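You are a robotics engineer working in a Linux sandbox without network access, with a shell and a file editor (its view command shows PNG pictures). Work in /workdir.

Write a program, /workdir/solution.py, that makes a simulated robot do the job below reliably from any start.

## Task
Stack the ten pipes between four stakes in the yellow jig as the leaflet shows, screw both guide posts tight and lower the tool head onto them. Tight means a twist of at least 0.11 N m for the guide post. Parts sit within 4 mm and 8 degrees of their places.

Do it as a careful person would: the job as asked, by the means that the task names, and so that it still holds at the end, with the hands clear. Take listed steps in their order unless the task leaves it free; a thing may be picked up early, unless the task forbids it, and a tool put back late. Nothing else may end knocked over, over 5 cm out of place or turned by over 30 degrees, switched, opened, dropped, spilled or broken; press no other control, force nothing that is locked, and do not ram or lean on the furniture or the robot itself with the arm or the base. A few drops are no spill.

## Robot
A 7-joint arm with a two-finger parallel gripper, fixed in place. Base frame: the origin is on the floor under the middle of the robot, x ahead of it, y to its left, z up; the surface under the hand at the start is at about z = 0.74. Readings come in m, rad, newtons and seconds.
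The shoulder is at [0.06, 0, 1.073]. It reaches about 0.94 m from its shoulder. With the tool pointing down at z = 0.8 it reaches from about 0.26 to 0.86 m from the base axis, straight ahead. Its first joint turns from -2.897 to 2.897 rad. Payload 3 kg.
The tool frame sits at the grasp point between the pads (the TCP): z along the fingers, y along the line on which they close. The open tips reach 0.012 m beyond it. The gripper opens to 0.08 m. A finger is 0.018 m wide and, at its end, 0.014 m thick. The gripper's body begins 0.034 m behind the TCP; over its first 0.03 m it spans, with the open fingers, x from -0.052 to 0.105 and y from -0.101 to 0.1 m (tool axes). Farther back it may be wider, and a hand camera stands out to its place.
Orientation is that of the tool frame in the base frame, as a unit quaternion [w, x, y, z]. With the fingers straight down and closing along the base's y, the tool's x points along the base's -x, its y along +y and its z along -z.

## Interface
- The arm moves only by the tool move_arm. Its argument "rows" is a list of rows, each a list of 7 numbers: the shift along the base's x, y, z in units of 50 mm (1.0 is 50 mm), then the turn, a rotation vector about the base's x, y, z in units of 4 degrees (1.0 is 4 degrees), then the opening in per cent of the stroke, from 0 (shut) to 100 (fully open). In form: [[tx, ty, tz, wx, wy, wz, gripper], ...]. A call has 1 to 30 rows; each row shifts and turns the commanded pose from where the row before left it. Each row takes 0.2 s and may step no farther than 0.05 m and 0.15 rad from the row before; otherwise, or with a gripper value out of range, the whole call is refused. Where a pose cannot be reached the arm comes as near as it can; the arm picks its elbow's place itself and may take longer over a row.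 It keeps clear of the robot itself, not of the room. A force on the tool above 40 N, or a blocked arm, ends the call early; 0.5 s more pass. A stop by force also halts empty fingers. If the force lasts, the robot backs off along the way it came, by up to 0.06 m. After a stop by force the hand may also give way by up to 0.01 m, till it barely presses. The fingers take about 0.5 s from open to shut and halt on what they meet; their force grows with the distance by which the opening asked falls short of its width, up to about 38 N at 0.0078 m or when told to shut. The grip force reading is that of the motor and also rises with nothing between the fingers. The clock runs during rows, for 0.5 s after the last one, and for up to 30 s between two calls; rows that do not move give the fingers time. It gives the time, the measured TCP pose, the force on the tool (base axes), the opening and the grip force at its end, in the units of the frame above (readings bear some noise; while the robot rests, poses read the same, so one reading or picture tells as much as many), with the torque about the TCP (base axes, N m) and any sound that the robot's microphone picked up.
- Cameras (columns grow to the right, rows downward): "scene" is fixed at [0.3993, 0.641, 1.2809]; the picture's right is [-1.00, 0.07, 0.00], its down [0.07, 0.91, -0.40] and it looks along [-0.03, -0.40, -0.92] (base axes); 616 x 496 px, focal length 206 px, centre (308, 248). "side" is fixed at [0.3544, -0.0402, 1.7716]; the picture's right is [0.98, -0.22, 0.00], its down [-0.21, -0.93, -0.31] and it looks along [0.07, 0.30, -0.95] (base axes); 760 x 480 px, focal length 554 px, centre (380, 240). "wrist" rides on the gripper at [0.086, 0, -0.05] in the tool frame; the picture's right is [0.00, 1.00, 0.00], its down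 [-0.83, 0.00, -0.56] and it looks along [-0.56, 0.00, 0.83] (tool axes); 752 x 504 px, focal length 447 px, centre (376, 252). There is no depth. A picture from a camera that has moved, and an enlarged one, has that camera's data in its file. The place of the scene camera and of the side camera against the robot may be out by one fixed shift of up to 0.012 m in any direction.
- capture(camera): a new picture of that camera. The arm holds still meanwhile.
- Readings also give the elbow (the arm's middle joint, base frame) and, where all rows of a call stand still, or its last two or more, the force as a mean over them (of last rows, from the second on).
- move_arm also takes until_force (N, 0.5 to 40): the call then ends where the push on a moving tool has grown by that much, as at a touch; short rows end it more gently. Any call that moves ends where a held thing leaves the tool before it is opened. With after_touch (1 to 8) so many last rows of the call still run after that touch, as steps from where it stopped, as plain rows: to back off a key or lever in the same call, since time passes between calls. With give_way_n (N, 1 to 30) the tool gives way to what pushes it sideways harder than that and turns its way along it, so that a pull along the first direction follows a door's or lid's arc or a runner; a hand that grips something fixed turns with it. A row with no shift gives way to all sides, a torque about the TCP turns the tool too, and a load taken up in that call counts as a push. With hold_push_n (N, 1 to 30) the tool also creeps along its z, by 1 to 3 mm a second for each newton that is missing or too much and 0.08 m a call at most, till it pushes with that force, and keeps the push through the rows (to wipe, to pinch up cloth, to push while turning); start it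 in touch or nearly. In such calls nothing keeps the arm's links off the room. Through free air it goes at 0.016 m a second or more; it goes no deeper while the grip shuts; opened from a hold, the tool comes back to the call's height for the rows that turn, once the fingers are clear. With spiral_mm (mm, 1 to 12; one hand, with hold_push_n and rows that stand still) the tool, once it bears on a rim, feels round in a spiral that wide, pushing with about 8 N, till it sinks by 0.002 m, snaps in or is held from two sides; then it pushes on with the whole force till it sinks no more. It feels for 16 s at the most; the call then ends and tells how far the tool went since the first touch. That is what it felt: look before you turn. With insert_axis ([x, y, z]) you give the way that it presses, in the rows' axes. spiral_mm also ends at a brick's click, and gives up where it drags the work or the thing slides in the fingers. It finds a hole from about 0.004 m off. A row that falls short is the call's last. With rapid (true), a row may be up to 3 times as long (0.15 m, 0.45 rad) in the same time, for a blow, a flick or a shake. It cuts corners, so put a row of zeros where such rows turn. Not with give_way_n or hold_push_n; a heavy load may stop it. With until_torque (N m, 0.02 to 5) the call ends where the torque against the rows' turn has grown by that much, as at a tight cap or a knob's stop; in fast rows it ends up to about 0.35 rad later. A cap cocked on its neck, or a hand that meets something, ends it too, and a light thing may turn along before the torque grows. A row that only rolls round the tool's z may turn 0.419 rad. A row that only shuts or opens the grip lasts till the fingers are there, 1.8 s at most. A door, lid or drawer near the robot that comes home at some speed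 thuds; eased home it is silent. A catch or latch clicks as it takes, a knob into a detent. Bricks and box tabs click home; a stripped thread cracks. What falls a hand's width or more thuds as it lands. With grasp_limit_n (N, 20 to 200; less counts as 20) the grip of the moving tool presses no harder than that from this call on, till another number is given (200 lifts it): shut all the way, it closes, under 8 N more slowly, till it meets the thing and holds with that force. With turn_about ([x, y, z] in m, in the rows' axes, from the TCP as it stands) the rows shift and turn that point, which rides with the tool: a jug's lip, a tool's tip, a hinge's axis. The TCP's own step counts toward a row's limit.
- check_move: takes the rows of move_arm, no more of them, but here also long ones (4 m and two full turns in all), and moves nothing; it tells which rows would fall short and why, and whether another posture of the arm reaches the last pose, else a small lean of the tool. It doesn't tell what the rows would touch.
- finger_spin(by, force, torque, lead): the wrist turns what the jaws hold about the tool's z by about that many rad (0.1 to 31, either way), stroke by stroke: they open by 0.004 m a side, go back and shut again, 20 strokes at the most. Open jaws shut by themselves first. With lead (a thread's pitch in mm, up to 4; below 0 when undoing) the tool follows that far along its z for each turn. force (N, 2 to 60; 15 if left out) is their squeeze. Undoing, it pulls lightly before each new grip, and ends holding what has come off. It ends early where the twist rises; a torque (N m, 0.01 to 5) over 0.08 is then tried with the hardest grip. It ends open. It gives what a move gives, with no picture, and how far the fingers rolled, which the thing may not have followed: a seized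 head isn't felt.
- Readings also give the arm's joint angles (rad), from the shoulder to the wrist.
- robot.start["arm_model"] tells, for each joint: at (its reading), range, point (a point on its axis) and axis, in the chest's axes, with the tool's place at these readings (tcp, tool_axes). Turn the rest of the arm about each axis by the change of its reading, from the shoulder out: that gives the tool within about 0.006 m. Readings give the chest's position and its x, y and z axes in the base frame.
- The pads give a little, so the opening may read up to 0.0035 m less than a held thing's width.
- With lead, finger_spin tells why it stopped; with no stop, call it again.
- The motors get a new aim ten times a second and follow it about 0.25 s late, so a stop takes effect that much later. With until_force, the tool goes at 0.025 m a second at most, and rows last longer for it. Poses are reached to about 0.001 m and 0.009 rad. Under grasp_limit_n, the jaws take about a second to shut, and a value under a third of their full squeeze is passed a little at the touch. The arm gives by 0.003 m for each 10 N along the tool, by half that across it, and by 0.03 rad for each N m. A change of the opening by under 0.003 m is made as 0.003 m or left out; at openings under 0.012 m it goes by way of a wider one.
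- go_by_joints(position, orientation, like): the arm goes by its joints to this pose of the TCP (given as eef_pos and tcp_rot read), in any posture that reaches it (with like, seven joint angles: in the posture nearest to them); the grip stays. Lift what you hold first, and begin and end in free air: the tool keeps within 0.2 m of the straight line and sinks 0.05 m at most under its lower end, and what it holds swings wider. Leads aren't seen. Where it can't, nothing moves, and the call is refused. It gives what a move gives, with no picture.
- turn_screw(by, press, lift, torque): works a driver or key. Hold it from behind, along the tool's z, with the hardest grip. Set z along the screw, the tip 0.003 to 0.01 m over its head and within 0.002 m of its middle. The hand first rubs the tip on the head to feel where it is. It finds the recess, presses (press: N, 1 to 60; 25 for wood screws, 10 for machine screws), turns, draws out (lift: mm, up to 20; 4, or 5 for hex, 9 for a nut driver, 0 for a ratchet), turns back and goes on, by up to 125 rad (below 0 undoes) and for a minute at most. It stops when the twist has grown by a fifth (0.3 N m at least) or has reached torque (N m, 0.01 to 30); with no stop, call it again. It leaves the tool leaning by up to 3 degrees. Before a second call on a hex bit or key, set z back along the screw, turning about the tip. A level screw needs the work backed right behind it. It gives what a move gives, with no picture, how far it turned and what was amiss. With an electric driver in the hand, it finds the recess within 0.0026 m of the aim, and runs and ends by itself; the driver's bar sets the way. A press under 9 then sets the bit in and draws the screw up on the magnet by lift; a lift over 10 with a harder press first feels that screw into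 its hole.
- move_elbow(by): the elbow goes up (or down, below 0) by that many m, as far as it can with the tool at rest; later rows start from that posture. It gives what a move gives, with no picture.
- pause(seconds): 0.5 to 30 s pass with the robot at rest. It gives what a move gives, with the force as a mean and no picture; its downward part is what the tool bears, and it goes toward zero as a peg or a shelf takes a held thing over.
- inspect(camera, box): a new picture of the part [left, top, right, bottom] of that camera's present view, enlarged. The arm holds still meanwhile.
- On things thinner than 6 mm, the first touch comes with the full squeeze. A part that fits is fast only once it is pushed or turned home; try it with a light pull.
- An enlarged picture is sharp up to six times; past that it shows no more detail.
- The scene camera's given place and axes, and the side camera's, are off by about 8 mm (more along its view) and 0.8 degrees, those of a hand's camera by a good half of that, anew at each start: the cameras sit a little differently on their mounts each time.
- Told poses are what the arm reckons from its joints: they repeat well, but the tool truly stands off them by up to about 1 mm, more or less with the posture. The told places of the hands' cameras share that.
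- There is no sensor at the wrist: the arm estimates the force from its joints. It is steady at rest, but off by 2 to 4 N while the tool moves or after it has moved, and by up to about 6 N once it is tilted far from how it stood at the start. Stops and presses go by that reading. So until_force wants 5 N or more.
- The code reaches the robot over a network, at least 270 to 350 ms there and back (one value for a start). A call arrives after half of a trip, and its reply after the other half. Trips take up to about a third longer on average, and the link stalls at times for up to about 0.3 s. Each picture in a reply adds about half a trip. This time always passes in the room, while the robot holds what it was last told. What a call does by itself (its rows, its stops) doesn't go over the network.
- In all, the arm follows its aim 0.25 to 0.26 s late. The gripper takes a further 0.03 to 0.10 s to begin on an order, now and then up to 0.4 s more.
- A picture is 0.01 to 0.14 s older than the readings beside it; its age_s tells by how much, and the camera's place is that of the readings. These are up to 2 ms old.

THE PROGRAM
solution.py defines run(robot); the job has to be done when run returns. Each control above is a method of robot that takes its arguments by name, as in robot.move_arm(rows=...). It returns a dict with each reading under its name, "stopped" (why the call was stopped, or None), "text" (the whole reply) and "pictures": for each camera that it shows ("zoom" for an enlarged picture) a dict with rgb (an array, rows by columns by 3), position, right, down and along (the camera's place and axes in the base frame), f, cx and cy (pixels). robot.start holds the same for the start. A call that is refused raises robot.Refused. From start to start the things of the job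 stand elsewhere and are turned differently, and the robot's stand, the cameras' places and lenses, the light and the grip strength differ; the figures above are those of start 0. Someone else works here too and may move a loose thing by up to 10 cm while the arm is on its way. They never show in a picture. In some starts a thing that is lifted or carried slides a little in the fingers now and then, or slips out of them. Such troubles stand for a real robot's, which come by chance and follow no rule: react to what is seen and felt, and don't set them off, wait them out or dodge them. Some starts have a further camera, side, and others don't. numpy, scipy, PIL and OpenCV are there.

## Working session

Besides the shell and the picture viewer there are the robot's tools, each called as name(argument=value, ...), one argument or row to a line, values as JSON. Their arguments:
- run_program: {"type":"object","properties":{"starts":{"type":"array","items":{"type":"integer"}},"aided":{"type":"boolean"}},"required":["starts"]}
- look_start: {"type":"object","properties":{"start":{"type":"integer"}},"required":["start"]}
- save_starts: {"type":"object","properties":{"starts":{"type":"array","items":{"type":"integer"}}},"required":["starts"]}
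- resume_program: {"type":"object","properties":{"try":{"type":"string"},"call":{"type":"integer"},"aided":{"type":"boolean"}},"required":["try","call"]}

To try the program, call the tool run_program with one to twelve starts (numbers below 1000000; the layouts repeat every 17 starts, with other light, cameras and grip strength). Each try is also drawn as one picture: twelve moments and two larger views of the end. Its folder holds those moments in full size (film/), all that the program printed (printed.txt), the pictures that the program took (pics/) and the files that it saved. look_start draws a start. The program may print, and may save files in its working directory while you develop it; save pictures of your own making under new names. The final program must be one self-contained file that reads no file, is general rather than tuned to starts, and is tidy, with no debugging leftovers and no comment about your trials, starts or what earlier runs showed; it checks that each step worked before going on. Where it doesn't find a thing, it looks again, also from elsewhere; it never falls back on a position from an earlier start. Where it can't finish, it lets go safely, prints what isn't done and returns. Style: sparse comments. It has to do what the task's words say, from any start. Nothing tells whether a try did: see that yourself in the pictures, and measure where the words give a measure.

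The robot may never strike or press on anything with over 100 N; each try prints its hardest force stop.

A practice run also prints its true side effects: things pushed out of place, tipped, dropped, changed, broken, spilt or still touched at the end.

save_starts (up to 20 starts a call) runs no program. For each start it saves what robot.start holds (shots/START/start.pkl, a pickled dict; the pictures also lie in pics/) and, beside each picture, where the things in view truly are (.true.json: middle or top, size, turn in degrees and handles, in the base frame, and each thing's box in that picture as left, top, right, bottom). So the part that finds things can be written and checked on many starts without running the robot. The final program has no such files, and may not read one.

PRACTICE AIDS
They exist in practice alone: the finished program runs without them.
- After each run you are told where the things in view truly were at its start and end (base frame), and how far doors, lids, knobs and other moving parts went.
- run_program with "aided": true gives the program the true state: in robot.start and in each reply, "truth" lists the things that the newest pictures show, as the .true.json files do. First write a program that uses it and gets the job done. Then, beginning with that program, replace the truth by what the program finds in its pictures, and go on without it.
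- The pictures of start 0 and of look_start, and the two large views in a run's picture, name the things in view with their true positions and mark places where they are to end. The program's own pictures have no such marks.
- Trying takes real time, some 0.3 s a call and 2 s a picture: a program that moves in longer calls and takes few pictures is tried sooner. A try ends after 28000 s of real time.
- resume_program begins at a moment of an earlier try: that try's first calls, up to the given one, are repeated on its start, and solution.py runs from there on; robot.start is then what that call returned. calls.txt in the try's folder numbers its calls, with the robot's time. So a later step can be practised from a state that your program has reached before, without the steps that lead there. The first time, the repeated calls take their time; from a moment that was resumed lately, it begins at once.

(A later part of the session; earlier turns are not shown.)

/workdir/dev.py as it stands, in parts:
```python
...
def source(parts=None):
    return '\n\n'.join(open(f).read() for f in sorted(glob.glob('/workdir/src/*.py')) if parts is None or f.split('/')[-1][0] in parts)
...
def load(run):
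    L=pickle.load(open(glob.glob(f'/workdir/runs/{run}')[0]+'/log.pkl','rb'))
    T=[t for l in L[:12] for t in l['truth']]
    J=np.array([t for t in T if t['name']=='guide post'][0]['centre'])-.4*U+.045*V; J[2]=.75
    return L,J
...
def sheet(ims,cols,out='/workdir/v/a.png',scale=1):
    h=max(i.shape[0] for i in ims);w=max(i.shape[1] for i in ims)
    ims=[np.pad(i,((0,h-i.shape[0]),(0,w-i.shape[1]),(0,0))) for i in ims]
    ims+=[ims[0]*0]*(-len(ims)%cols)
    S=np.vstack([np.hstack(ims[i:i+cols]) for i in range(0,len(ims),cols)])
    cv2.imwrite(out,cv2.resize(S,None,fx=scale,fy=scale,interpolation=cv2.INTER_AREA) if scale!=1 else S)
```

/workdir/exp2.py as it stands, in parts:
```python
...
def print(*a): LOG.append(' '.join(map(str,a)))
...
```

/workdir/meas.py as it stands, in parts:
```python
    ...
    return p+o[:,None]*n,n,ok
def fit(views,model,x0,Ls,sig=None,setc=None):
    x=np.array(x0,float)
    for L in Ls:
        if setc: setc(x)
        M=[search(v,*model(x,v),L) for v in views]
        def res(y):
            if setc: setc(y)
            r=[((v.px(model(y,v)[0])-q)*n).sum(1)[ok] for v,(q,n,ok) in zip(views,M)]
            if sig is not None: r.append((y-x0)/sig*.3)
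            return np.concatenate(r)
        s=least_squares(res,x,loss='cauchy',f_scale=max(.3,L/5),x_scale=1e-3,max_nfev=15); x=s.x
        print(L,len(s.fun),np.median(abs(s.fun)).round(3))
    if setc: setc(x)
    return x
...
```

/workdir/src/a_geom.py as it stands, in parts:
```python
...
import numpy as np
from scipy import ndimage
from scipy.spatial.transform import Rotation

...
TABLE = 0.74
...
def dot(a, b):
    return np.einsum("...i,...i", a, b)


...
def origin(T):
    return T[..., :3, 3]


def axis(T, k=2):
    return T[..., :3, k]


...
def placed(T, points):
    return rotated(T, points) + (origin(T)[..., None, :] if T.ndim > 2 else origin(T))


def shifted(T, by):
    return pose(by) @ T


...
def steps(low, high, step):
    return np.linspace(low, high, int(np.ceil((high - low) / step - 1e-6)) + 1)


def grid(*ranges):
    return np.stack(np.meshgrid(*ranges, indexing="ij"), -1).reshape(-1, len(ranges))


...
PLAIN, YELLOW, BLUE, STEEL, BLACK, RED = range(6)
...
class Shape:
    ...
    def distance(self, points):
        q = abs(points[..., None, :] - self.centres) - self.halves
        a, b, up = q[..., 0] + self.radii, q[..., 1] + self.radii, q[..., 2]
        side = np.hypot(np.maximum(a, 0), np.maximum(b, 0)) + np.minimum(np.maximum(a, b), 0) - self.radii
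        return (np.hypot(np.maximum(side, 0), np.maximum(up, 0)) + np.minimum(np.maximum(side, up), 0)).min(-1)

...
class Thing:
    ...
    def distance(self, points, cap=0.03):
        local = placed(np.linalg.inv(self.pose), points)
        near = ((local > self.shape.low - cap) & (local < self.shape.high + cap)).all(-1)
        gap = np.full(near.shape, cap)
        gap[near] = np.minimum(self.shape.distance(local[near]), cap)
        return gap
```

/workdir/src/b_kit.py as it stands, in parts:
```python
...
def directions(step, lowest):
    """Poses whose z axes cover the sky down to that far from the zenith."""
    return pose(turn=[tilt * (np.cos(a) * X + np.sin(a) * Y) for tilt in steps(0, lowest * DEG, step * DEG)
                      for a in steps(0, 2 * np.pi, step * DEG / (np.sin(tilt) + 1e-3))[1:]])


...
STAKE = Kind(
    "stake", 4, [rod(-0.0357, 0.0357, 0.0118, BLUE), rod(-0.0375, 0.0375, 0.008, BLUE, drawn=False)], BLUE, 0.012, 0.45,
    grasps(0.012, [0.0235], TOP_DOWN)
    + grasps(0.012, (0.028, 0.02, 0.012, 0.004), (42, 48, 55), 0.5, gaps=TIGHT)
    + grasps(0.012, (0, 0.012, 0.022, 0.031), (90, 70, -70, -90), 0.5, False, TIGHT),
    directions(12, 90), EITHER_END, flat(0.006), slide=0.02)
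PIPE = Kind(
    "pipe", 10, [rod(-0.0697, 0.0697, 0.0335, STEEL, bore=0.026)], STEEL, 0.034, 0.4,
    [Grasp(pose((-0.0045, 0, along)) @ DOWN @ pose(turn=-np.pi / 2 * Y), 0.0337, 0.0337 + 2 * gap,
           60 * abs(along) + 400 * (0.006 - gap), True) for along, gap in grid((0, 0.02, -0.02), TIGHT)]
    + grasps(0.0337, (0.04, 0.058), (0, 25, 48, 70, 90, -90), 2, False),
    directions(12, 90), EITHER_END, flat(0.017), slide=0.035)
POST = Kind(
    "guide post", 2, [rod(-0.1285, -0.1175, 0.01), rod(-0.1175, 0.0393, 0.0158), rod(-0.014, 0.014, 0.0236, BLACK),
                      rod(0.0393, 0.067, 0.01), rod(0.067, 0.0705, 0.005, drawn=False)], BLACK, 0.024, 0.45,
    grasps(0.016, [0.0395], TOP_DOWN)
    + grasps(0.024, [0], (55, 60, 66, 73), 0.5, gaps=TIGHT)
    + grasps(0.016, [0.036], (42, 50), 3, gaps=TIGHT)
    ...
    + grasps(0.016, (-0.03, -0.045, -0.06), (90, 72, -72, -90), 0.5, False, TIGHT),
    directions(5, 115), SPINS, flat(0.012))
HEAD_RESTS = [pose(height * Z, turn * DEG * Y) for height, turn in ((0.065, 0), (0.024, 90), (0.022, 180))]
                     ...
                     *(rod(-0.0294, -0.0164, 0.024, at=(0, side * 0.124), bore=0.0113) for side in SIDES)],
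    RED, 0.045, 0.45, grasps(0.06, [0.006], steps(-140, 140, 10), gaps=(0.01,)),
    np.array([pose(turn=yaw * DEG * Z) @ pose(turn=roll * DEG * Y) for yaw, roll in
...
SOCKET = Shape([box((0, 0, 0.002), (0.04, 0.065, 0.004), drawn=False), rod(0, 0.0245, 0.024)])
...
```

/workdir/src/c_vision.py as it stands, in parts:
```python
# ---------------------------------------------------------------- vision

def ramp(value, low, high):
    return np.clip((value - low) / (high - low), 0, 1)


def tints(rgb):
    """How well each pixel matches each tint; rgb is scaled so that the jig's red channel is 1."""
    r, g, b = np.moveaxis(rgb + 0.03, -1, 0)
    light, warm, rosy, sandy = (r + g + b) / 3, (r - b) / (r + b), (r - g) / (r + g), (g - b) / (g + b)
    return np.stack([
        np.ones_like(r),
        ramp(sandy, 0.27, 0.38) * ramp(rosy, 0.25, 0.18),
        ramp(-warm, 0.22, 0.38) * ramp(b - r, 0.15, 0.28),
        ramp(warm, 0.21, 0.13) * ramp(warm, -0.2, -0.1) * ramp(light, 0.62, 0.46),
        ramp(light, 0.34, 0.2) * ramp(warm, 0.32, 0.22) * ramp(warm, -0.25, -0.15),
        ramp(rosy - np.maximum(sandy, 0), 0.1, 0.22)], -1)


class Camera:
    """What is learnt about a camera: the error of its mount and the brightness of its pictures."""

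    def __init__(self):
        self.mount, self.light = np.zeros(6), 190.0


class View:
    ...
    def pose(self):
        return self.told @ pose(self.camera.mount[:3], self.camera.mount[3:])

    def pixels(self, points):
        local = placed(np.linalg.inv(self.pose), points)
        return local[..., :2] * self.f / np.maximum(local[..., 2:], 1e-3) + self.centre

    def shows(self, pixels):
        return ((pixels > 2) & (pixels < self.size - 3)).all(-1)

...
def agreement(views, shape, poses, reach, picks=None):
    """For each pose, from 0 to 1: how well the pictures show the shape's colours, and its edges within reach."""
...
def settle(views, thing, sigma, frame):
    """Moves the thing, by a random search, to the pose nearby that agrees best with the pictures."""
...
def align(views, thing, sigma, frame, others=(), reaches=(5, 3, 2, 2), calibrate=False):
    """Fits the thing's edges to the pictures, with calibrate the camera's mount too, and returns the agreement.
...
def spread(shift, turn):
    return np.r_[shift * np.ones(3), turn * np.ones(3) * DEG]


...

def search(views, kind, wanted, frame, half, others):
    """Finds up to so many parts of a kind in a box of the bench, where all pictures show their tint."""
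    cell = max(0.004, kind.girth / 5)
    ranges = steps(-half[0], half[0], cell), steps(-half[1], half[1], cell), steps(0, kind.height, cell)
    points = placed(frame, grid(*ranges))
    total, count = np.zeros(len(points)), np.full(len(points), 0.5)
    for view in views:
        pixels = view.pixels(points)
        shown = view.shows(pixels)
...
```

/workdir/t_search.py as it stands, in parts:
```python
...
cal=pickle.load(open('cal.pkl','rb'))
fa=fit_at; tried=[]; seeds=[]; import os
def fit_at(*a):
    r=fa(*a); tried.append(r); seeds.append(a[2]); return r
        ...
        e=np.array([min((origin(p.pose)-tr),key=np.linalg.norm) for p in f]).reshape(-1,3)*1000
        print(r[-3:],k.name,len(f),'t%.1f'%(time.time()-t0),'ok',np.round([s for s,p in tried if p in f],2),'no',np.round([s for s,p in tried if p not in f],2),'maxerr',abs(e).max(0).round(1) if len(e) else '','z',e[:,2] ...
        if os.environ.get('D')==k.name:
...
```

```bash
cd /workdir; python - <<'E'
s=open('src/c_vision.py').read()
a=s.index('def search')
s=s[:a]+'''def askew(T):
    """Parts mostly stand or lie level: this much agreement is taken off for a slant."""
    return 0.2 * abs(T[..., 2, 2]) * np.hypot(T[..., 0, 2], T[..., 1, 2])


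def overlaps(kind, T, things):
    core = placed(T, kind.core)
    return any(np.mean(thing.distance(core) < kind.girth * (0.45 if thing.kind is kind else 0)) > 0.25
               for thing in things if thing.kind)


def search(views, kind, wanted, frame, half, others):
    """Finds up to so many parts of a kind in a box of the bench."""
    found, supply = [], seeds(views, kind, frame, half, others)
    for _ in range(4):
        guesses = []
        for seed in islice(supply, 15 + 10 * wanted):
            poses = shifted(kind.guesses, seed)
            poses = poses[placed(poses, kind.core)[..., 2].min(1) > TABLE - 0.03]
            scores = agreement(views, kind.shape, poses, kind.reach) - askew(poses)
            guesses += [(scores[k], poses[k]) for k in np.argsort(-scores)[:2]]
        misses = 0
        for _, guess in sorted(guesses, key=lambda guess: -guess[0]):
            known = [*others, *(part for _, part in found)]
            if misses < 3 + wanted / 2 and not overlaps(kind, guess, known):
                score, part = fit(views, kind, guess, known)
                score -= askew(part.pose)
                if (score > kind.sure and placed(part.pose, kind.core)[:, 2].min() > TABLE
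                        and not overlaps(kind, part.pose, known)):
                    found.append((score, part))
                else:
                    misses += 1
                if sum(score > kind.sure + 0.07 for score, _ in found) >= wanted:
                    return [part for _, part in sorted(found, key=lambda fit: -fit[0])[:wanted]]
    return [part for _, part in sorted(found, key=lambda fit: -fit[0])[:wanted]]
'''
open('src/c_vision.py','w').write(s)
s=open('src/b_kit.py').read()
s=s.replace("BLUE, 0.012, 0.45,","BLUE, 0.012, 0.33,").replace("STEEL, 0.034, 0.4,","STEEL, 0.034, 0.33,").replace("BLACK, 0.024, 0.45,","BLACK, 0.024, 0.33,").replace("RED, 0.045, 0.45,","RED, 0.045, 0.4,")
open('src/b_kit.py','w').write(s)
E
sed -i 's/^import os$/import os,warnings; warnings.simplefilter("ignore")/' t_search.py
export OMP_NUM_THREADS=1 OPENBLAS_NUM_THREADS=1; (python t_search.py 201 202 203 204 205 206 207 208 209 210 > /tmp/a.txt & python t_search.py 211 212 101 103 104 107 108 112 113 117 > /tmp/b.txt; wait); cat /tmp/a.txt /tmp/b.txt
```

```text
load 1.171044111251831 [('pipe', 38, 172, 136), ('stake', 214, 172, 68), ('tool head', 22, 216, 658), ('guide post', 144, 651, 198)] 1640
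201 pipe 10 t10.5 ok 0.39 0.58 no [0.44 0.43 0.55 0.36 0.54 0.33 0.29 0.19 0.51 0.37 0.43 0.29 0.36 0.25 0.33 0.28 0.28 0.25 0.24 0.15 0.27 0.3  0.22 0.25 0.25 0.28 0.22 0.14 0.24 0.19 0.27 0.27] maxerr [1.3 2.1 2.1] z 0.9
201 stake 4 t1.8 ok 0.49 0.61 no [] maxerr [0.2 1.8 0.8] z 0.7
201 tool  0 t2.6 ok 0.00 0.00 no [0.17 0.16 0.14 0.16 0.14 0.13 0.04 0.1 ] maxerr  z nan
201 guide 1 t7.5 ok 0.41 0.41 no [0.3  0.15 0.22 0.23 0.15 0.25 0.2  0.25 0.13 0.19 0.2  0.17 0.14 0.22 0.14 0.2 ] maxerr [0.3 1.5 1. ] z 1.0
202 pipe 10 t10.7 ok 0.36 0.56 no [0.55 0.56 0.55 0.27 0.3  0.59 0.58 0.54 0.52 0.28 0.25 0.44 0.42 0.53 0.31 0.35 0.25 0.25 0.24 0.33 0.15 0.3  0.3  0.23 0.22 0.19 0.53 0.21 0.15 0.15 0.26 0.21] maxerr [2.2 1.  7.5] z 1.1
202 stake 4 t1.8 ok 0.52 0.64 no [] maxerr [1.1 0.9 0.5] z 0.5
202 tool  1 t1.4 ok 0.46 0.46 no [0.13 0.14] maxerr [2.  0.  0.5] z -0.5
202 guide 0 t7.5 ok 0.00 0.00 no [0.13 0.14 0.2  0.17 0.11 0.19 0.22 0.27 0.21 0.14 0.22 0.13 0.2  0.12 0.21 0.12] maxerr  z nan
203 pipe 10 t10.8 ok 0.38 0.49 no [0.45 0.38 0.48 0.48 0.31 0.42 0.41 0.49 0.33 0.3  0.48 0.56 0.3  0.44 0.4  0.3  0.28 0.25 0.23 0.32 0.31 0.36 0.21 0.15 0.2  0.27 0.35 0.28 0.29 0.17 0.06 0.13] maxerr [1.2 1.6 0.6] z -0.2
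203 stake 4 t1.8 ok 0.47 0.63 no [] maxerr [0.9 0.6 0.3] z -0.1
203 tool  0 t2.5 ok 0.00 0.00 no [0.18 0.29 0.17 0.18 0.2  0.17] maxerr  z nan
203 guide 0 t7.9 ok 0.00 0.00 no [0.13 0.21 0.22 0.13 0.13 0.14 0.18 0.13 0.19 0.18 0.26 0.12 0.14 0.15 0.16 0.16] maxerr  z nan
204 pipe 4 t10.6 ok 0.33 0.34 no [0.29 0.27 0.29 0.28 0.3  0.33 0.3  0.28 0.3  0.27 0.22 0.28 0.24 0.24 0.3  0.3  0.33 0.28 0.26 0.17 0.18 0.22 0.25 0.28 0.23 0.18 0.25 0.15 0.23 0.28 0.33 0.15] maxerr [0.4 1.3 1. ] z 0.9
204 stake 4 t1.8 ok 0.47 0.56 no [] maxerr [1.  1.2 0.6] z 0.6
204 tool  0 t2.9 ok 0.00 0.00 no [0.18 0.15 0.17 0.26 0.14 0.12 0.14 0.12] maxerr  z nan
204 guide 0 t7.4 ok 0.00 0.00 no [0.23 0.16 0.16 0.2  0.22 0.2  0.19 0.21 0.2  0.16 0.18 0.19 0.21 0.16 0.21 0.23] maxerr  z nan
205 pipe 10 t6.3 ok 0.47 0.59 no [0.48 0.53 0.34 0.49 0.23 0.47 0.56 0.26 0.61 0.62 0.33 0.56] maxerr [1.  1.  2.3] z 1.4
205 stake 4 t1.9 ok 0.51 0.65 no [] maxerr [0.6 0.7 0.7] z 0.3
205 tool  1 t1.2 ok 0.49 0.49 no [0.15] maxerr [0.4 0.  0.3] z 0.3
205 guide 2 t2.5 ok 0.44 0.45 no [0.16 0.17] maxerr [0.8 1.  2.4] z 2.3
206 pipe 10 t3.6 ok 0.48 0.61 no [0.6  0.61 0.57] maxerr [1.7 2.4 1.4] z 0.8
206 stake 4 t1.9 ok 0.47 0.61 no [] maxerr [0.4 0.7 0.8] z 0.6
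206 tool  1 t1.3 ok 0.50 0.50 no [0.16] maxerr [1.8 0.9 0.6] z 0.6
206 guide 1 t7.4 ok 0.45 0.45 no [0.19 0.21 0.26 0.19 0.25 0.25 0.14 0.13 0.13 0.21 0.15 0.11 0.16 0.18 0.21 0.19] maxerr [1.6 0.2 0. ] z 0.0
207 pipe 10 t4.3 ok 0.41 0.52 no [0.53 0.24 0.52 0.5  0.41 0.12 0.18 0.48 0.31] maxerr [0.9 1.3 0.8] z 0.4
207 stake 4 t1.4 ok 0.46 0.61 no [] maxerr [0.3 0.5 0.3] z 0.2
207 tool  1 t1.5 ok 0.46 0.46 no [0.31 0.11 0.08 0.16] maxerr [0.9 0.8 0. ] z 0.0
207 guide 2 t1.5 ok 0.41 0.42 no [] maxerr [0.6 1.5 0.2] z -0.1
208 pipe 10 t2.5 ok 0.44 0.55 no [0.56 0.58] maxerr [1.3 0.9 1.1] z 0.4
208 stake 4 t1.3 ok 0.51 0.61 no [] maxerr [1.3 1.1 0.8] z 0.7
208 tool  0 t2.2 ok 0.00 0.00 no [0.18 0.2  0.17 0.2  0.17 0.27 0.08 0.12] maxerr  z nan
208 guide 0 t5.6 ok 0.00 0.00 no [0.16 0.25 0.18 0.17 0.2  0.24 0.17 0.2  0.25 0.18 0.19 0.24 0.15 0.14 0.27 0.13] maxerr  z nan
209 pipe 10 t4.1 ok 0.48 0.56 no [0.56 0.57 0.54 0.48 0.54 0.56 0.55 0.5 ] maxerr [0.5 1.1 2. ] z 1.2
209 stake 4 t1.4 ok 0.53 0.65 no [] maxerr [0.8 0.7 1.1] z 1.0
209 tool  1 t0.7 ok 0.49 0.49 no [] maxerr [0.  0.1 0.7] z 0.7
209 guide 0 t5.8 ok 0.00 0.00 no [0.25 0.16 0.17 0.13 0.14 0.21 0.11 0.21 0.13 0.17 0.18 0.13 0.19 0.16 0.24 0.24] maxerr  z nan
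210 pipe 10 t2.4 ok 0.53 0.62 no [] maxerr [1.  1.  1.8] z 0.7
210 stake 4 t1.4 ok 0.47 0.62 no [] maxerr [0.5 1.3 1.2] z 0.8
210 tool  0 t1.8 ok 0.00 0.00 no [0.28 0.28 0.28 0.28 0.17 0.15] maxerr  z nan
210 guide 1 t6.0 ok 0.46 0.46 no [0.12 0.16 0.18 0.24 0.26 0.21 0.24 0.22 0.18 0.22 0.2  0.21 0.14 0.19 0.14 0.21] maxerr [0.6 0.5 0.5] z 0.5
load 1.139209508895874 [('pipe', 38, 172, 136), ('stake', 214, 172, 68), ('tool head', 22, 216, 658), ('guide post', 144, 651, 198)] 1640
101 pipe 8 t6.3 ok 0.44 0.55 no [0.25 0.15 0.36 0.31 0.28 0.27 0.31 0.36 0.35 0.19 0.25 0.14 0.33 0.22 0.22 0.21 0.15 0.41 0.13 0.19 0.18 0.38 0.17 0.2 ] maxerr [2.  2.9 2.9] z 1.0
101 stake 0 t0.8 ok 0.00 0.00 no [] maxerr  z nan
101 tool  1 t1.4 ok 0.50 0.50 no [0.24 0.26 0.25] maxerr [1.  2.  0.1] z -0.1
101 guide 0 t6.7 ok 0.00 0.00 no [0.2  0.13 0.11 0.16 0.21 0.25 0.17 0.19 0.17 0.13 0.08 0.21 0.16 0.14 0.21 0.21] maxerr  z nan
103 pipe 4 t5.9 ok 0.49 0.55 no [0.11 0.24 0.26 0.34 0.17 0.15 0.23 0.41 0.23 0.34 0.21 0.21 0.51 0.2  0.48 0.31 0.31 0.29 0.22 0.24 0.18 0.24 0.24 0.17] maxerr [1.3 0.4 2.2] z 1.3
103 stake 0 t0.8 ok 0.00 0.00 no [] maxerr  z nan
103 tool  1 t1.5 ok 0.45 0.45 no [0.12 0.2  0.15 0.14] maxerr [0.2 0.3 0.7] z 0.7
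103 guide 0 t6.3 ok 0.00 0.00 no [0.15 0.18 0.14 0.16 0.11 0.17 0.19 0.17 0.18 0.19 0.14 0.21 0.2  0.16 0.1  0.09] maxerr  z nan
104 pipe 2 t5.2 ok 0.33 0.33 no [0.32 0.32 0.32 0.33 0.14 0.33 0.33 0.31 0.28 0.24 0.2  0.25 0.34 0.28 0.31 0.33 0.23 0.29 0.3  0.26 0.27 0.19 0.24 0.14] maxerr [1.4 0.9 1.3] z 1.2
104 stake 0 t0.8 ok 0.00 0.00 no [] maxerr  z nan
104 tool  1 t1.0 ok 0.49 0.49 no [0.15 0.14] maxerr [0.6 0.5 0.1] z 0.1
104 guide 0 t6.4 ok 0.00 0.00 no [0.22 0.17 0.13 0.22 0.21 0.13 0.13 0.16 0.13 0.13 0.11 0.2  0.17 0.15 0.18 0.2 ] maxerr  z nan
107 pipe 5 t6.5 ok 0.46 0.54 no [0.34 0.3  0.35 0.23 0.27 0.3  0.26 0.21 0.28 0.18 0.14 0.25 0.16 0.19 0.25 0.21 0.17 0.18 0.16 0.21 0.18 0.16 0.17 0.12] maxerr [3.9 0.9 3.6] z -0.6
107 stake 0 t0.8 ok 0.00 0.00 no [] maxerr  z nan
107 tool  1 t1.9 ok 0.46 0.46 no [0.09 0.09 0.03 0.16 0.08 0.11 0.06 0.1 ] maxerr [0.6 1.  1.2] z 1.2
107 guide 0 t6.8 ok 0.00 0.00 no [0.09 0.17 0.1  0.21 0.2  0.26 0.24 0.14 0.14 0.17 0.12 0.1  0.21 0.2  0.1  0.14] maxerr  z nan
108 pipe 5 t4.6 ok 0.40 0.51 no [0.14 0.17 0.19 0.41 0.17 0.19 0.23 0.18 0.14 0.33 0.21 0.18 0.26 0.21 0.27 0.23] maxerr [4.3 2.3 1.9] z -0.0
108 stake 0 t0.8 ok 0.00 0.00 no [] maxerr  z nan
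108 tool  0 t1.3 ok 0.00 0.00 no [0.23 0.17 0.27 0.2 ] maxerr  z nan
108 guide 0 t6.7 ok 0.00 0.00 no [0.14 0.11 0.11 0.1  0.22 0.2  0.21 0.22 0.13 0.14 0.15 0.14 0.12 0.16 0.1  0.11] maxerr  z nan
112 pipe 7 t6.5 ok 0.42 0.56 no [0.24 0.2  0.22 0.16 0.29 0.16 0.3  0.27 0.19 0.22 0.33 0.2  0.53 0.2  0.15 0.16 0.16 0.17 0.19 0.19 0.18 0.23 0.23 0.19] maxerr [6.8 3.3 7. ] z -0.9
112 stake 0 t0.9 ok 0.00 0.00 no [] maxerr  z nan
112 tool  1 t1.0 ok 0.49 0.49 no [0.15] maxerr [0.5 0.2 0.2] z 0.2
112 guide 0 t6.8 ok 0.00 0.00 no [0.24 0.13 0.14 0.12 0.19 0.13 0.2  0.08 0.12 0.24 0.18 0.11 0.14 0.1  0.24 0.11] maxerr  z nan
113 pipe 6 t6.4 ok 0.52 0.61 no [0.27 0.28 0.2  0.21 0.15 0.29 0.27 0.1  0.55 0.34 0.22 0.39 0.18 0.15 0.19 0.19 0.27 0.23 0.24 0.2  0.14 0.19 0.17 0.14] maxerr [1.6 2.1 3.4] z 0.3
113 stake 0 t0.8 ok 0.00 0.00 no [] maxerr  z nan
113 tool  0 t1.4 ok 0.00 0.00 no [0.19 0.23 0.24 0.16] maxerr  z nan
113 guide 0 t6.6 ok 0.00 0.00 no [0.1  0.14 0.16 0.15 0.16 0.21 0.19 0.15 0.09 0.15 0.15 0.23 0.18 0.21 0.2  0.1 ] maxerr  z nan
117 pipe 6 t6.2 ok 0.41 0.49 no [0.41 0.37 0.14 0.29 0.18 0.22 0.15 0.25 0.18 0.24 0.14 0.25 0.27 0.23 0.21 0.36 0.23 0.26 0.15 0.17 0.12 0.29 0.18 0.18] maxerr [2.5 1.8 2.3] z 0.2
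117 stake 0 t0.8 ok 0.00 0.00 no [] maxerr  z nan
117 tool  1 t0.9 ok 0.50 0.50 no [0.35] maxerr [0.7 0.1 0.5] z 0.5
117 guide 0 t6.0 ok 0.00 0.00 no [0.23 0.21 0.07 0.16 0.22 0.28 0.17 0.22 0.1  0.16 0.13 0.13 0.18 0.12 0.16 0.19] maxerr  z nan
211 pipe 10 t8.6 ok 0.39 0.48 no [0.41 0.45 0.44 0.5  0.45 0.48 0.51 0.52 0.32 0.42 0.41 0.3  0.45 0.47 0.33 0.23 0.21 0.23 0.2  0.23 0.22 0.22 0.19 0.17 0.31 0.45 0.28 0.16 0.36 0.1  0.2  0.23 0.19] maxerr [1.8 1.2 1.2] z 0.4
211 stake 4 t1.4 ok 0.50 0.58 no [] maxerr [1.2 0.9 0.2] z -0.1
211 tool  0 t1.4 ok 0.00 0.00 no [0.21 0.17 0.28 0.26] maxerr  z nan
211 guide 0 t5.9 ok 0.00 0.00 no [0.24 0.18 0.16 0.11 0.15 0.15 0.2  0.15 0.21 0.13 0.2  0.1  0.15 0.22 0.11 0.21] maxerr  z nan
212 pipe 10 t2.6 ok 0.48 0.59 no [0.38 0.48 0.58 0.5  0.58] maxerr [1.1 0.9 2. ] z 1.1
212 stake 4 t1.3 ok 0.42 0.59 no [] maxerr [1.  0.2 1.3] z 1.0
212 tool  0 t2.0 ok 0.00 0.00 no [0.16 0.13 0.14 0.17 0.13 0.14 0.12 0.13] maxerr  z nan
212 guide 0 t5.7 ok 0.00 0.00 no [0.2  0.17 0.22 0.16 0.14 0.13 0.18 0.18 0.12 0.19 0.16 0.19 0.19 0.21 0.25 0.21] maxerr  z nan
```

```bash
cd /workdir; cat > t_mask.py <<'E'
from dev import *
exec(source('abc'))
cal=pickle.load(open('cal.pkl','rb'))
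ims=[]
for r in [r for r in cal if r[-3:] in sys.argv[1:]]:
    L,J=load(r); cam=Camera(); cam.mount=cal[r][0]
    v=View(L[2]['pic'],cam,380); cam.light=float(np.median(v.rgb[...,0][v.tints[...,YELLOW]>200])); print(r,cam.light)
    v=[View(l['pic'],cam,380) for l in L[:16] if l['tag'] in('survey',)][1]
    ims.append(v.rgb[40:420,220:600,::-1]); ims.append(v.tints[40:420,220:600][...,[BLUE,STEEL,BLACK]])
sheet(ims,4)
E
python t_mask.py 203 204 211 202 208 212
```

```text
008_start202 171.0
008_start203 162.0
008_start204 212.0
008_start208 179.0
008_start211 190.0
008_start212 174.0
```

View /workdir/v/a.png

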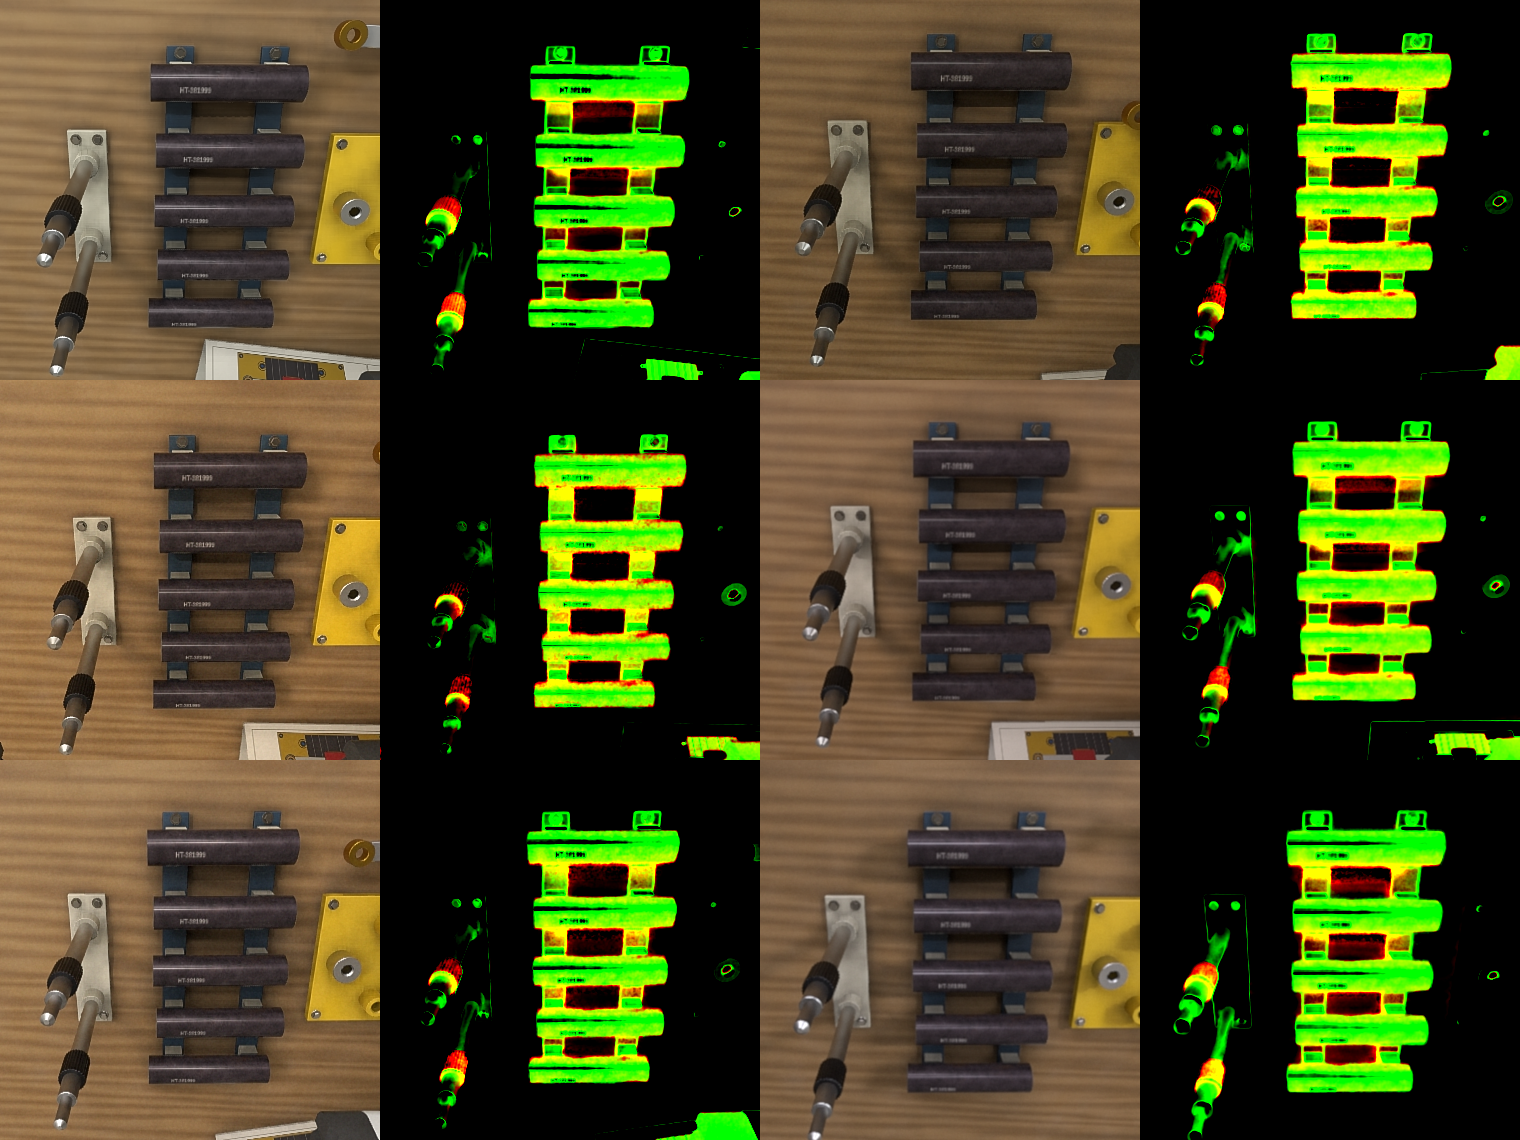

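```bash
cd /workdir; cat > t_col.py <<'E'
from dev import *
exec(source('abc'))
cal=pickle.load(open('cal.pkl','rb'))
import collections
S=collections.defaultdict(list)
for r in [r for r in cal if r[:3]=='008']:
    L,J=load(r); cam=Camera(); cam.mount=cal[r][0]
    views=[View(l['pic'],cam,380) for l in L[:16] if l['tag'] in('jig','survey')]
    F=cal[r][1]; T=[t for l in L[:12] for t in l['truth']]
    def samp(P,vs):
        o=[]
        for v in vs:
            px=v.pixels(P); px=np.rint(px[v.shows(px)]).astype(int); o.append(cv2.GaussianBlur(v.rgb.astype('f4'),(0,0),1)[px[:,1],px[:,0]])
        return np.concatenate(o)
    plate=samp(placed(F,grid(steps(-.1,.1,.01),steps(-.02,.02,.01),[0])),views[:4]); ref=np.median(plate,0)
    pipes=np.unique([t['centre'] for t in T if 'pipe' in t['name']],axis=0)
    pipe=samp((pipes[:,None,None]+steps(-.06,.06,.01)[:,None,None]*U+steps(-.013,.013,.005)[:,None]*V).reshape(-1,3),views[4:])
    rail=samp(J+np.array([u*U+v*V-.005*Z for u in(.2174,.3074) for v in(-.096,-.032,.032)]),[views[5]])
    shad=samp(J+np.array([u*U+v*V-.01*Z for u in(.25,.26,.27) for v in(-.096,-.032,.032)]),[views[5]])
    wood=samp(J+np.array([u*U+v*V-.01*Z for u in steps(.44,.5,.01) for v in steps(-.15,.1,.01)]),views[4:7])
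    kn=samp(J+np.array([.4*U+v*V+(z-.75)*Z+a*U+b*V for v in(-.045,.045) for z in steps(.875,.89,.005) for a in(-.006,0,.006) for b in(-.006,0,.006)]),views[4:7])
    g=ref/np.array([1,.81,.23])
    out=[r[-3:],ref.round(),(g/g[0]).round(2)]
    for n,c in dict(pipe=pipe,rail=rail,shad=shad,wood=wood,kn=kn).items():
        for nm,gg in(('raw',g[0]),('wb',g)):
            x=c/gg+.03; S[n,nm].append(np.c_[x.mean(1),np.log(x[:,0]/x[:,2]),np.log(x[:,0]*x[:,2]/x[:,1]**2)])
    print(*out,*[np.median(S[n,'raw'][-1],0).round(2) for n in('pipe','wood')],'|',*[np.median(S[n,'wb'][-1],0).round(2) for n in('pipe','wood')])
for k,v in S.items():
    print(k,*np.percentile(np.concatenate(v),[3,20,50,80,97],axis=0).T.round(2))
E
python t_col.py
```

```text
201 [220. 175.  53.] [1.   0.98 1.05] [0.29 0.11 0.22] [ 0.63  0.53 -0.06] | [0.29 0.16 0.15] [ 0.63  0.58 -0.14]
202 [179. 150.  42.] [1.   1.04 1.01] [0.3  0.08 0.15] [ 0.68  0.55 -0.13] | [0.3  0.1  0.21] [ 0.67  0.56 -0.07]
203 [168. 136.  34.] [1.   1.   0.89] [0.26 0.17 0.14] [ 0.59  0.64 -0.15] | [0.27 0.06 0.26] [ 0.6   0.53 -0.03]
204 [203. 158.  39.] [1.   0.96 0.84] [0.27 0.24 0.15] [ 0.65  0.67 -0.14] | [0.28 0.08 0.23] [ 0.68  0.51 -0.05]
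205 [161. 137.  40.] [1.   1.05 1.07] [0.28 0.05 0.16] [ 0.62  0.49 -0.12] | [0.27 0.11 0.19] [ 0.6   0.55 -0.1 ]
206 [195. 162.  49.] [1.   1.03 1.09] [0.3  0.07 0.19] [ 0.61  0.53 -0.11] | [0.29 0.15 0.15] [ 0.6   0.62 -0.14]
207 [181. 151.  40.] [1.   1.03 0.97] [0.3  0.13 0.13] [ 0.65  0.57 -0.16] | [0.3 0.1 0.2] [ 0.65  0.54 -0.08]
208 [183. 146.  42.] [1.   0.98 1.  ] [0.26 0.11 0.25] [ 0.6   0.56 -0.04] | [0.26 0.11 0.22] [ 0.6   0.56 -0.08]
209 [218. 182.  54.] [1.   1.03 1.07] [0.28 0.09 0.17] [ 0.63  0.52 -0.13] | [0.28 0.15 0.16] [ 0.62  0.59 -0.14]
210 [188. 157.  48.] [1.   1.03 1.11] [0.29 0.02 0.22] [ 0.59  0.49 -0.07] | [0.28 0.12 0.18] [ 0.58  0.59 -0.11]
211 [182. 146.  40.] [1.   0.99 0.95] [0.28 0.15 0.18] [ 0.69  0.6  -0.11] | [0.29 0.11 0.2 ] [ 0.7   0.55 -0.09]
212 [169. 138.  40.] [1.   1.01 1.03] [0.31 0.06 0.23] [ 0.57  0.55 -0.06] | [0.31 0.08 0.22] [ 0.56  0.57 -0.08]
('pipe', 'raw') [0.16 0.24 0.29 0.38 0.57] [0.01 0.05 0.1  0.17 0.28] [0.06 0.13 0.18 0.23 0.27]
('pipe', 'wb') [0.16 0.24 0.29 0.38 0.56] [0.03 0.08 0.11 0.15 0.24] [0.08 0.15 0.19 0.23 0.28]
('rail', 'raw') [0.15 0.18 0.2  0.24 0.26] [-0.34 -0.28 -0.21 -0.11  0.05] [-0.13 -0.06 -0.02  0.05  0.09]
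('rail', 'wb') [0.15 0.18 0.2  0.23 0.27] [-0.31 -0.27 -0.21 -0.11  0.04] [-0.08 -0.05  0.    0.04  0.1 ]
('shad', 'raw') [0.11 0.14 0.19 0.24 0.27] [0.13 0.21 0.6  0.68 0.76] [-0.23 -0.16 -0.08  0.11  0.19]
('shad', 'wb') [0.11 0.14 0.19 0.24 0.27] [0.16 0.24 0.6  0.67 0.73] [-0.19 -0.14 -0.08  0.11  0.22]
('wood', 'raw') [0.32 0.56 0.62 0.68 0.73] [0.32 0.5  0.55 0.61 0.7 ] [-0.18 -0.14 -0.11 -0.06 -0.01]
('wood', 'wb') [0.33 0.55 0.62 0.68 0.74] [0.34 0.51 0.56 0.6  0.65] [-0.16 -0.13 -0.09 -0.06 -0.01]
('kn', 'raw') [0.11 0.14 0.2  0.3  0.43] [0.01 0.13 0.28 0.42 0.6 ] [-0.14 -0.07 -0.01  0.04  0.1 ]
('kn', 'wb') [0.11 0.14 0.19 0.3  0.43] [0.04 0.14 0.29 0.42 0.55] [-0.09 -0.04  0.    0.04  0.09]
```

```bash
cd /workdir; python - <<'E'
s=open('src/c_vision.py').read()
a=s.index('def tints'); b=s.index('class Camera')
s=s[:a]+'''def tints(rgb):
    """How well each pixel matches each tint; rgb is balanced so that the jig has the colour PAINT."""
    r, g, b = np.moveaxis(rgb + 0.03, -1, 0)
    light, warm, rosy, sandy = (r + g + b) / 3, np.log(r / b), np.log(r / g), np.log(g / b)
    purple = rosy - sandy
    return np.stack([
        np.ones_like(r),
        ramp(sandy, 0.55, 0.8) * ramp(rosy, 0.5, 0.36),
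        ramp(-warm, 0.45, 0.8) * ramp(b - r, 0.15, 0.28),
        ramp(warm, -0.1, 0) * ramp(warm, 0.45, 0.3) * ramp(light, 0.7, 0.55) * (0.3 + 0.7 * ramp(purple, 0.03, 0.11)),
        ramp(light, 0.36, 0.22) * ramp(warm, 0.62, 0.45) * ramp(warm, -0.12, 0) * ramp(purple, 0.16, 0.08),
        ramp(rosy - np.maximum(sandy, 0), 0.2, 0.45)], -1)


'''+s[b:]
s=s.replace("self.mount, self.light = np.zeros(6), 190.0","self.mount, self.light = np.zeros(6), np.full(3, 190, np.float32)").replace("and the brightness of its pictures","and its gain for each colour")
s=s.replace("# ---------------------------------------------------------------- vision\n","# ---------------------------------------------------------------- vision\n\nPAINT = np.array([1, 0.81, 0.23], np.float32)\n\n")
a=s.index('def fit(')
s=s[:a]+'''def socket_of(part):
    return Thing(SOCKET, pose((*placed(part.pose, part.shape.low * Z)[:2], TABLE)))


def askew(T):
    """Parts mostly stand or lie level: this much agreement is taken off for a slant."""
    return 0.2 * abs(T[..., 2, 2]) * np.hypot(T[..., 0, 2], T[..., 1, 2])


def fit_at(views, kind, seed, others):
    """The best fit of a part of this kind about the seed point, and its agreement."""
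    guesses = shifted(kind.guesses, seed)
    scores = agreement(views, kind.shape, guesses, kind.reach) - askew(guesses)
    scores[placed(guesses, kind.core)[..., 2].min(1) < TABLE - 0.03] = -1
    fits = []
    while len(fits) < 3 and all(score < kind.sure + 0.1 for score, _ in fits):
        guess = guesses[scores.argmax()]
        scores[dot(axis(guesses, kind.long_axis), axis(guess, kind.long_axis)) > 0.95] = -1
        part, lean, hiding = Thing(kind.shape, guess, kind), 3, others
        settle(views, part, spread(np.array([kind.reach, kind.reach, kind.slide]), kind.wobble), guess, kind.reach)
        if kind is STAKE and abs(part.pose[2, 2]) > 0.94:
            # Its foot is hidden in a socket.
            part.pose = pose((*origin(part.pose)[:2], TABLE + 0.045))
            lean, hiding = 0.3, [*others, socket_of(part)]
        score = align(views, part, spread(0.004, lean), part.pose, hiding, (8, 5, 3, 2)) - askew(part.pose)
        core = placed(part.pose, kind.core)
        free = core[:, 2].min() > TABLE and all(np.mean(o.distance(core) < 0) < 0.2 for o in others if o.kind)
        fits.append((score * free, part))
    return max(fits, key=lambda fit: fit[0])


def clues(views, kind, points, known):
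    """How much each point looks, in all pictures, like the middle of a part of this kind that isn't known yet."""
    total, count = np.zeros(len(points)), np.full(len(points), 0.5)
    for view in views:
        mask = view.tints[..., kind.tint].astype(np.float32) / 255
        for thing in known:
            if thing.kind and thing.kind.round and view.shows(view.pixels(origin(thing.pose)), -150):
                cv2.fillConvexPoly(mask, cv2.convexHull(view.pixels(placed(thing.pose, thing.kind.skin)).astype(int)), 0)
        size = int(kind.girth * view.f / 0.8) | 1
        middles = cv2.blur(mask, (size, size))
        middles = cv2.blur(middles, (size, size)) - 0.6 * cv2.blur(middles, (5 * size, 5 * size))
        pixels = view.pixels(points)
        shown = view.shows(pixels)
        column, row = np.rint(pixels[shown]).astype(int).T
        total[shown] += np.sqrt(np.maximum(middles[row, column], 0))
        count += shown
    return total / count * (count > 2)


def search(views, kind, wanted, frame, half, others):
    """Finds up to so many parts of a kind in a box of the bench."""
    cell = max(0.004, kind.girth / 6)
    points = placed(frame, grid(*(steps(-h, h, cell) for h in half), steps(kind.girth / 2, 0.2, cell)))
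    found, votes = [], None
    for _ in range(2 * wanted + 8):
        known = [*others, *(part for _, part in found)]
        if votes is None:
            votes = clues(views, kind, points, known)
        points, votes = points[votes > 0.25], votes[votes > 0.25]
        if not len(points) or sum(score > kind.sure + 0.05 for score, _ in found) >= wanted:
            break
        seed = points[votes.argmax()]
        score, part = fit_at(views, kind, seed, known)
        votes[np.linalg.norm(points - seed, axis=1) < 0.7 * kind.girth] = 0
        if score > kind.sure:
            found.append((score, part))
            points, votes = points[votes > 0], None
    return [part for _, part in sorted(found, key=lambda fit: -fit[0])[:wanted]]
'''
open('src/c_vision.py','w').write(s)
s=open('src/a_geom.py').read()
s=s.replace("from itertools import islice\n","").replace("from scipy import ndimage\n","")
open('src/a_geom.py','w').write(s)
s=open('src/b_kit.py').read()
s=s.replace("min(girth / 3, 0.008)","min(girth / 4, 0.006)").replace("directions(7, 115)","directions(5, 115)")
open('src/b_kit.py','w').write(s)
s=open('t_search.py').read()
s=s.replace("fa=fit;","fa=fit_at;").replace("def fit(*a)","def fit_at(*a)").replace("gs.append(a[2])","gs.append(pose(a[2]))")
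s=s.replace("cam.light=float(np.median(v.rgb[...,0][v.tints[...,YELLOW]>200]))","cam.light=(np.median(v.rgb[v.tints[...,YELLOW]>200],0)/PAINT).astype('f4')")
s=s.replace("print(r[-3:],k.name[:5],len(f)","print(r[-3:] if k is PIPE else '|',k.name[:2],len(f)").replace("np.round([s for s,p in tried if p not in f],2),'maxerr',abs(e).max(0).round(1) if len(e) else '','z',e[:,2].mean().round(1))","len(tried)-len(f),'%.2f'%max([s for s,p in tried if p not in f] or [0]),'e%.1f'%(abs(e).max() if len(e) else 0),end='\\n' if k is POST else ' ')")
open('t_search.py','w').write(s)
E
cat > par.sh <<'E'
export OMP_NUM_THREADS=1 OPENBLAS_NUM_THREADS=1
(python $1 201 202 203 204 205 206 > /tmp/a.txt 2>&1 & python $1 207 208 209 210 211 212 > /tmp/b.txt 2>&1; wait); cat /tmp/a.txt /tmp/b.txt | grep -v ^load
E
sh par.sh t_search.py
```

```text
201 pi 10 t10.1 ok 0.35 0.46 no 18 0.17 e3.3 | st 4 t1.7 ok 0.46 0.59 no 0 0.00 e1.8 | to 0 t7.4 ok 0.00 0.00 no 10 0.22 e0.0 | gu 2 t6.3 ok 0.33 0.39 no 10 0.28 e5.9
202 pi 10 t2.7 ok 0.44 0.56 no 0 0.00 e2.2 | st 4 t1.6 ok 0.53 0.64 no 0 0.00 e1.1 | to 1 t1.0 ok 0.46 0.46 no 0 0.00 e2.0 | gu 2 t2.5 ok 0.42 0.45 no 3 0.24 e1.6
203 pi 10 t2.8 ok 0.46 0.59 no 1 0.18 e1.5 | st 4 t1.7 ok 0.54 0.64 no 0 0.00 e1.0 | to 1 t1.8 ok 0.47 0.47 no 1 0.23 e0.9 | gu 2 t1.6 ok 0.40 0.45 no 0 0.00 e0.6
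204 pi 10 t3.4 ok 0.43 0.55 no 1 0.20 e2.8 | st 4 t1.5 ok 0.54 0.60 no 0 0.00 e1.2 | to 1 t2.5 ok 0.45 0.45 no 2 0.26 e0.6 | gu 2 t3.6 ok 0.38 0.44 no 4 0.23 e1.4
205 pi 10 t3.1 ok 0.40 0.51 no 0 0.00 e4.3 | st 4 t1.5 ok 0.47 0.64 no 0 0.00 e0.7 | to 0 t6.6 ok 0.00 0.00 no 10 0.16 e0.0 | gu 2 t1.3 ok 0.43 0.43 no 0 0.00 e2.4
206 pi 10 t3.8 ok 0.41 0.51 no 1 0.11 e2.3 | st 4 t1.7 ok 0.41 0.59 no 0 0.00 e0.8 | to 1 t2.3 ok 0.50 0.50 no 3 0.26 e1.8 | gu 2 t1.3 ok 0.45 0.46 no 1 0.24 e1.5
207 pi 10 t3.1 ok 0.42 0.54 no 0 0.00 e1.2 | st 4 t1.6 ok 0.49 0.62 no 0 0.00 e0.5 | to 0 t7.2 ok 0.00 0.00 no 10 0.16 e0.0 | gu 2 t1.8 ok 0.42 0.42 no 0 0.00 e1.5
208 pi 10 t2.4 ok 0.44 0.54 no 0 0.00 e1.8 | st 4 t1.4 ok 0.52 0.61 no 0 0.00 e1.3 | to 0 t7.1 ok 0.00 0.00 no 10 0.24 e0.0 | gu 2 t1.9 ok 0.41 0.43 no 0 0.00 e0.7
209 pi 10 t2.9 ok 0.41 0.49 no 0 0.00 e2.5 | st 4 t1.6 ok 0.48 0.64 no 0 0.00 e1.1 | to 1 t6.3 ok 0.48 0.48 no 8 0.21 e0.6 | gu 2 t1.5 ok 0.44 0.45 no 0 0.00 e1.4
210 pi 10 t2.5 ok 0.45 0.52 no 0 0.00 e1.8 | st 4 t1.7 ok 0.38 0.60 no 0 0.00 e1.3 | to 1 t1.1 ok 0.50 0.50 no 0 0.00 e0.6 | gu 2 t1.5 ok 0.45 0.45 no 0 0.00 e0.8
211 pi 10 t4.4 ok 0.43 0.53 no 2 0.26 e2.0 | st 4 t1.7 ok 0.52 0.58 no 0 0.00 e1.2 | to 1 t1.9 ok 0.46 0.46 no 1 0.20 e1.1 | gu 2 t1.9 ok 0.39 0.42 no 0 0.00 e0.6
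212 pi 10 t2.2 ok 0.43 0.52 no 0 0.00 e3.4 | st 4 t1.6 ok 0.39 0.56 no 0 0.00 e1.2 | to 1 t2.5 ok 0.48 0.48 no 2 0.29 e0.5 | gu 2 t1.4 ok 0.45 0.48 no 0 0.00 e0.9
```

```bash
cd /workdir; D="tool head" python t_search.py 201 205 208 | cut -c1-150 | grep -v ^load | awk 'NR%12<6'
```

```text
201 pi 10 t7.3 ok 0.35 0.46 no 18 0.17 e3.3 | st 4 t1.2 ok 0.46 0.59 no 0 0.00 e1.8 | to 0 t5.8 ok 0.00 0.00 no 10 0.22 e0.0    seed [-11.  -3. -41.] 
   seed [-18.  12.  11.] [0. 0. 1.] 0.22 [-1.  7.  6.] [-0.03 -0.14  0.99]
   seed [19. 12. 11.] [0. 0. 1.] 0.14 [18.  1. 28.] [-0.12 -0.98  0.13]
   seed [ 19.   4. -26.] [0. 0. 1.] 0.17 [  1.   5. -30.] [-0.28 -0.96  0.02]
   seed [-18. -18. -11.] [0. 0. 1.] 0.12 [-28.  -7. -19.] [-0.06 -0.98  0.2 ]
205 pi 10 t2.3 ok 0.40 0.51 no 0 0.00 e4.3 | st 4 t1.2 ok 0.47 0.64 no 0 0.00 e0.7 | to 0 t5.0 ok 0.00 0.00 no 10 0.16 e0.0    seed [23.  8. 11.] [-0.
   seed [-22.   8.   4.] [-0.  0.  1.] 0.16 [-24.   1.   5.] [ 0.03 -0.99  0.1 ]
   seed [-15.   0. -33.] [-0.  0.  1.] 0.16 [-18.   4. -31.] [-0.15 -0.98  0.08]
   seed [ 15.  -7. -26.] [-0.  0.  1.] 0.13 [  9.  -5. -25.] [ 0.22 -0.16 -0.96]
   seed [ 0.  8. 41.] [-0.  0.  1.] 0.14 [-4.  5. 34.] [-0.19 -0.98  0.08]
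   seed [ 75. 353. -26.] [-0.  0.  1.] 0.00 [ 77. 361. -21.] [-0.09  0.08  0.99]
   seed [-22.  10. -11.] [0. 0. 1.] 0.16 [-2.  6. -5.] [ 0.11 -0.28  0.95]
   seed [15. 18. 11.] [0. 0. 1.] 0.17 [-2.  7. 13.] [-0.02 -0.99  0.1 ]
   seed [ 15.   3. -19.] [0. 0. 1.] 0.22 [-1. -0. -2.] [-0.04 -0.99  0.17]
   seed [-22. -12.  18.] [0. 0. 1.] 0.14 [-28.  -0.  16.] [ 0.03 -0.97  0.25]
   seed [ 0.  3. 40.] [0. 0. 1.] 0.19 [ 4.  5. 23.] [-0.1  -0.16  0.98]
   seed [ -7. -35. -26.] [0. 0. 1.] 0.08 [  5. -18. -19.] [ 0.25  0.96 -0.09]
```

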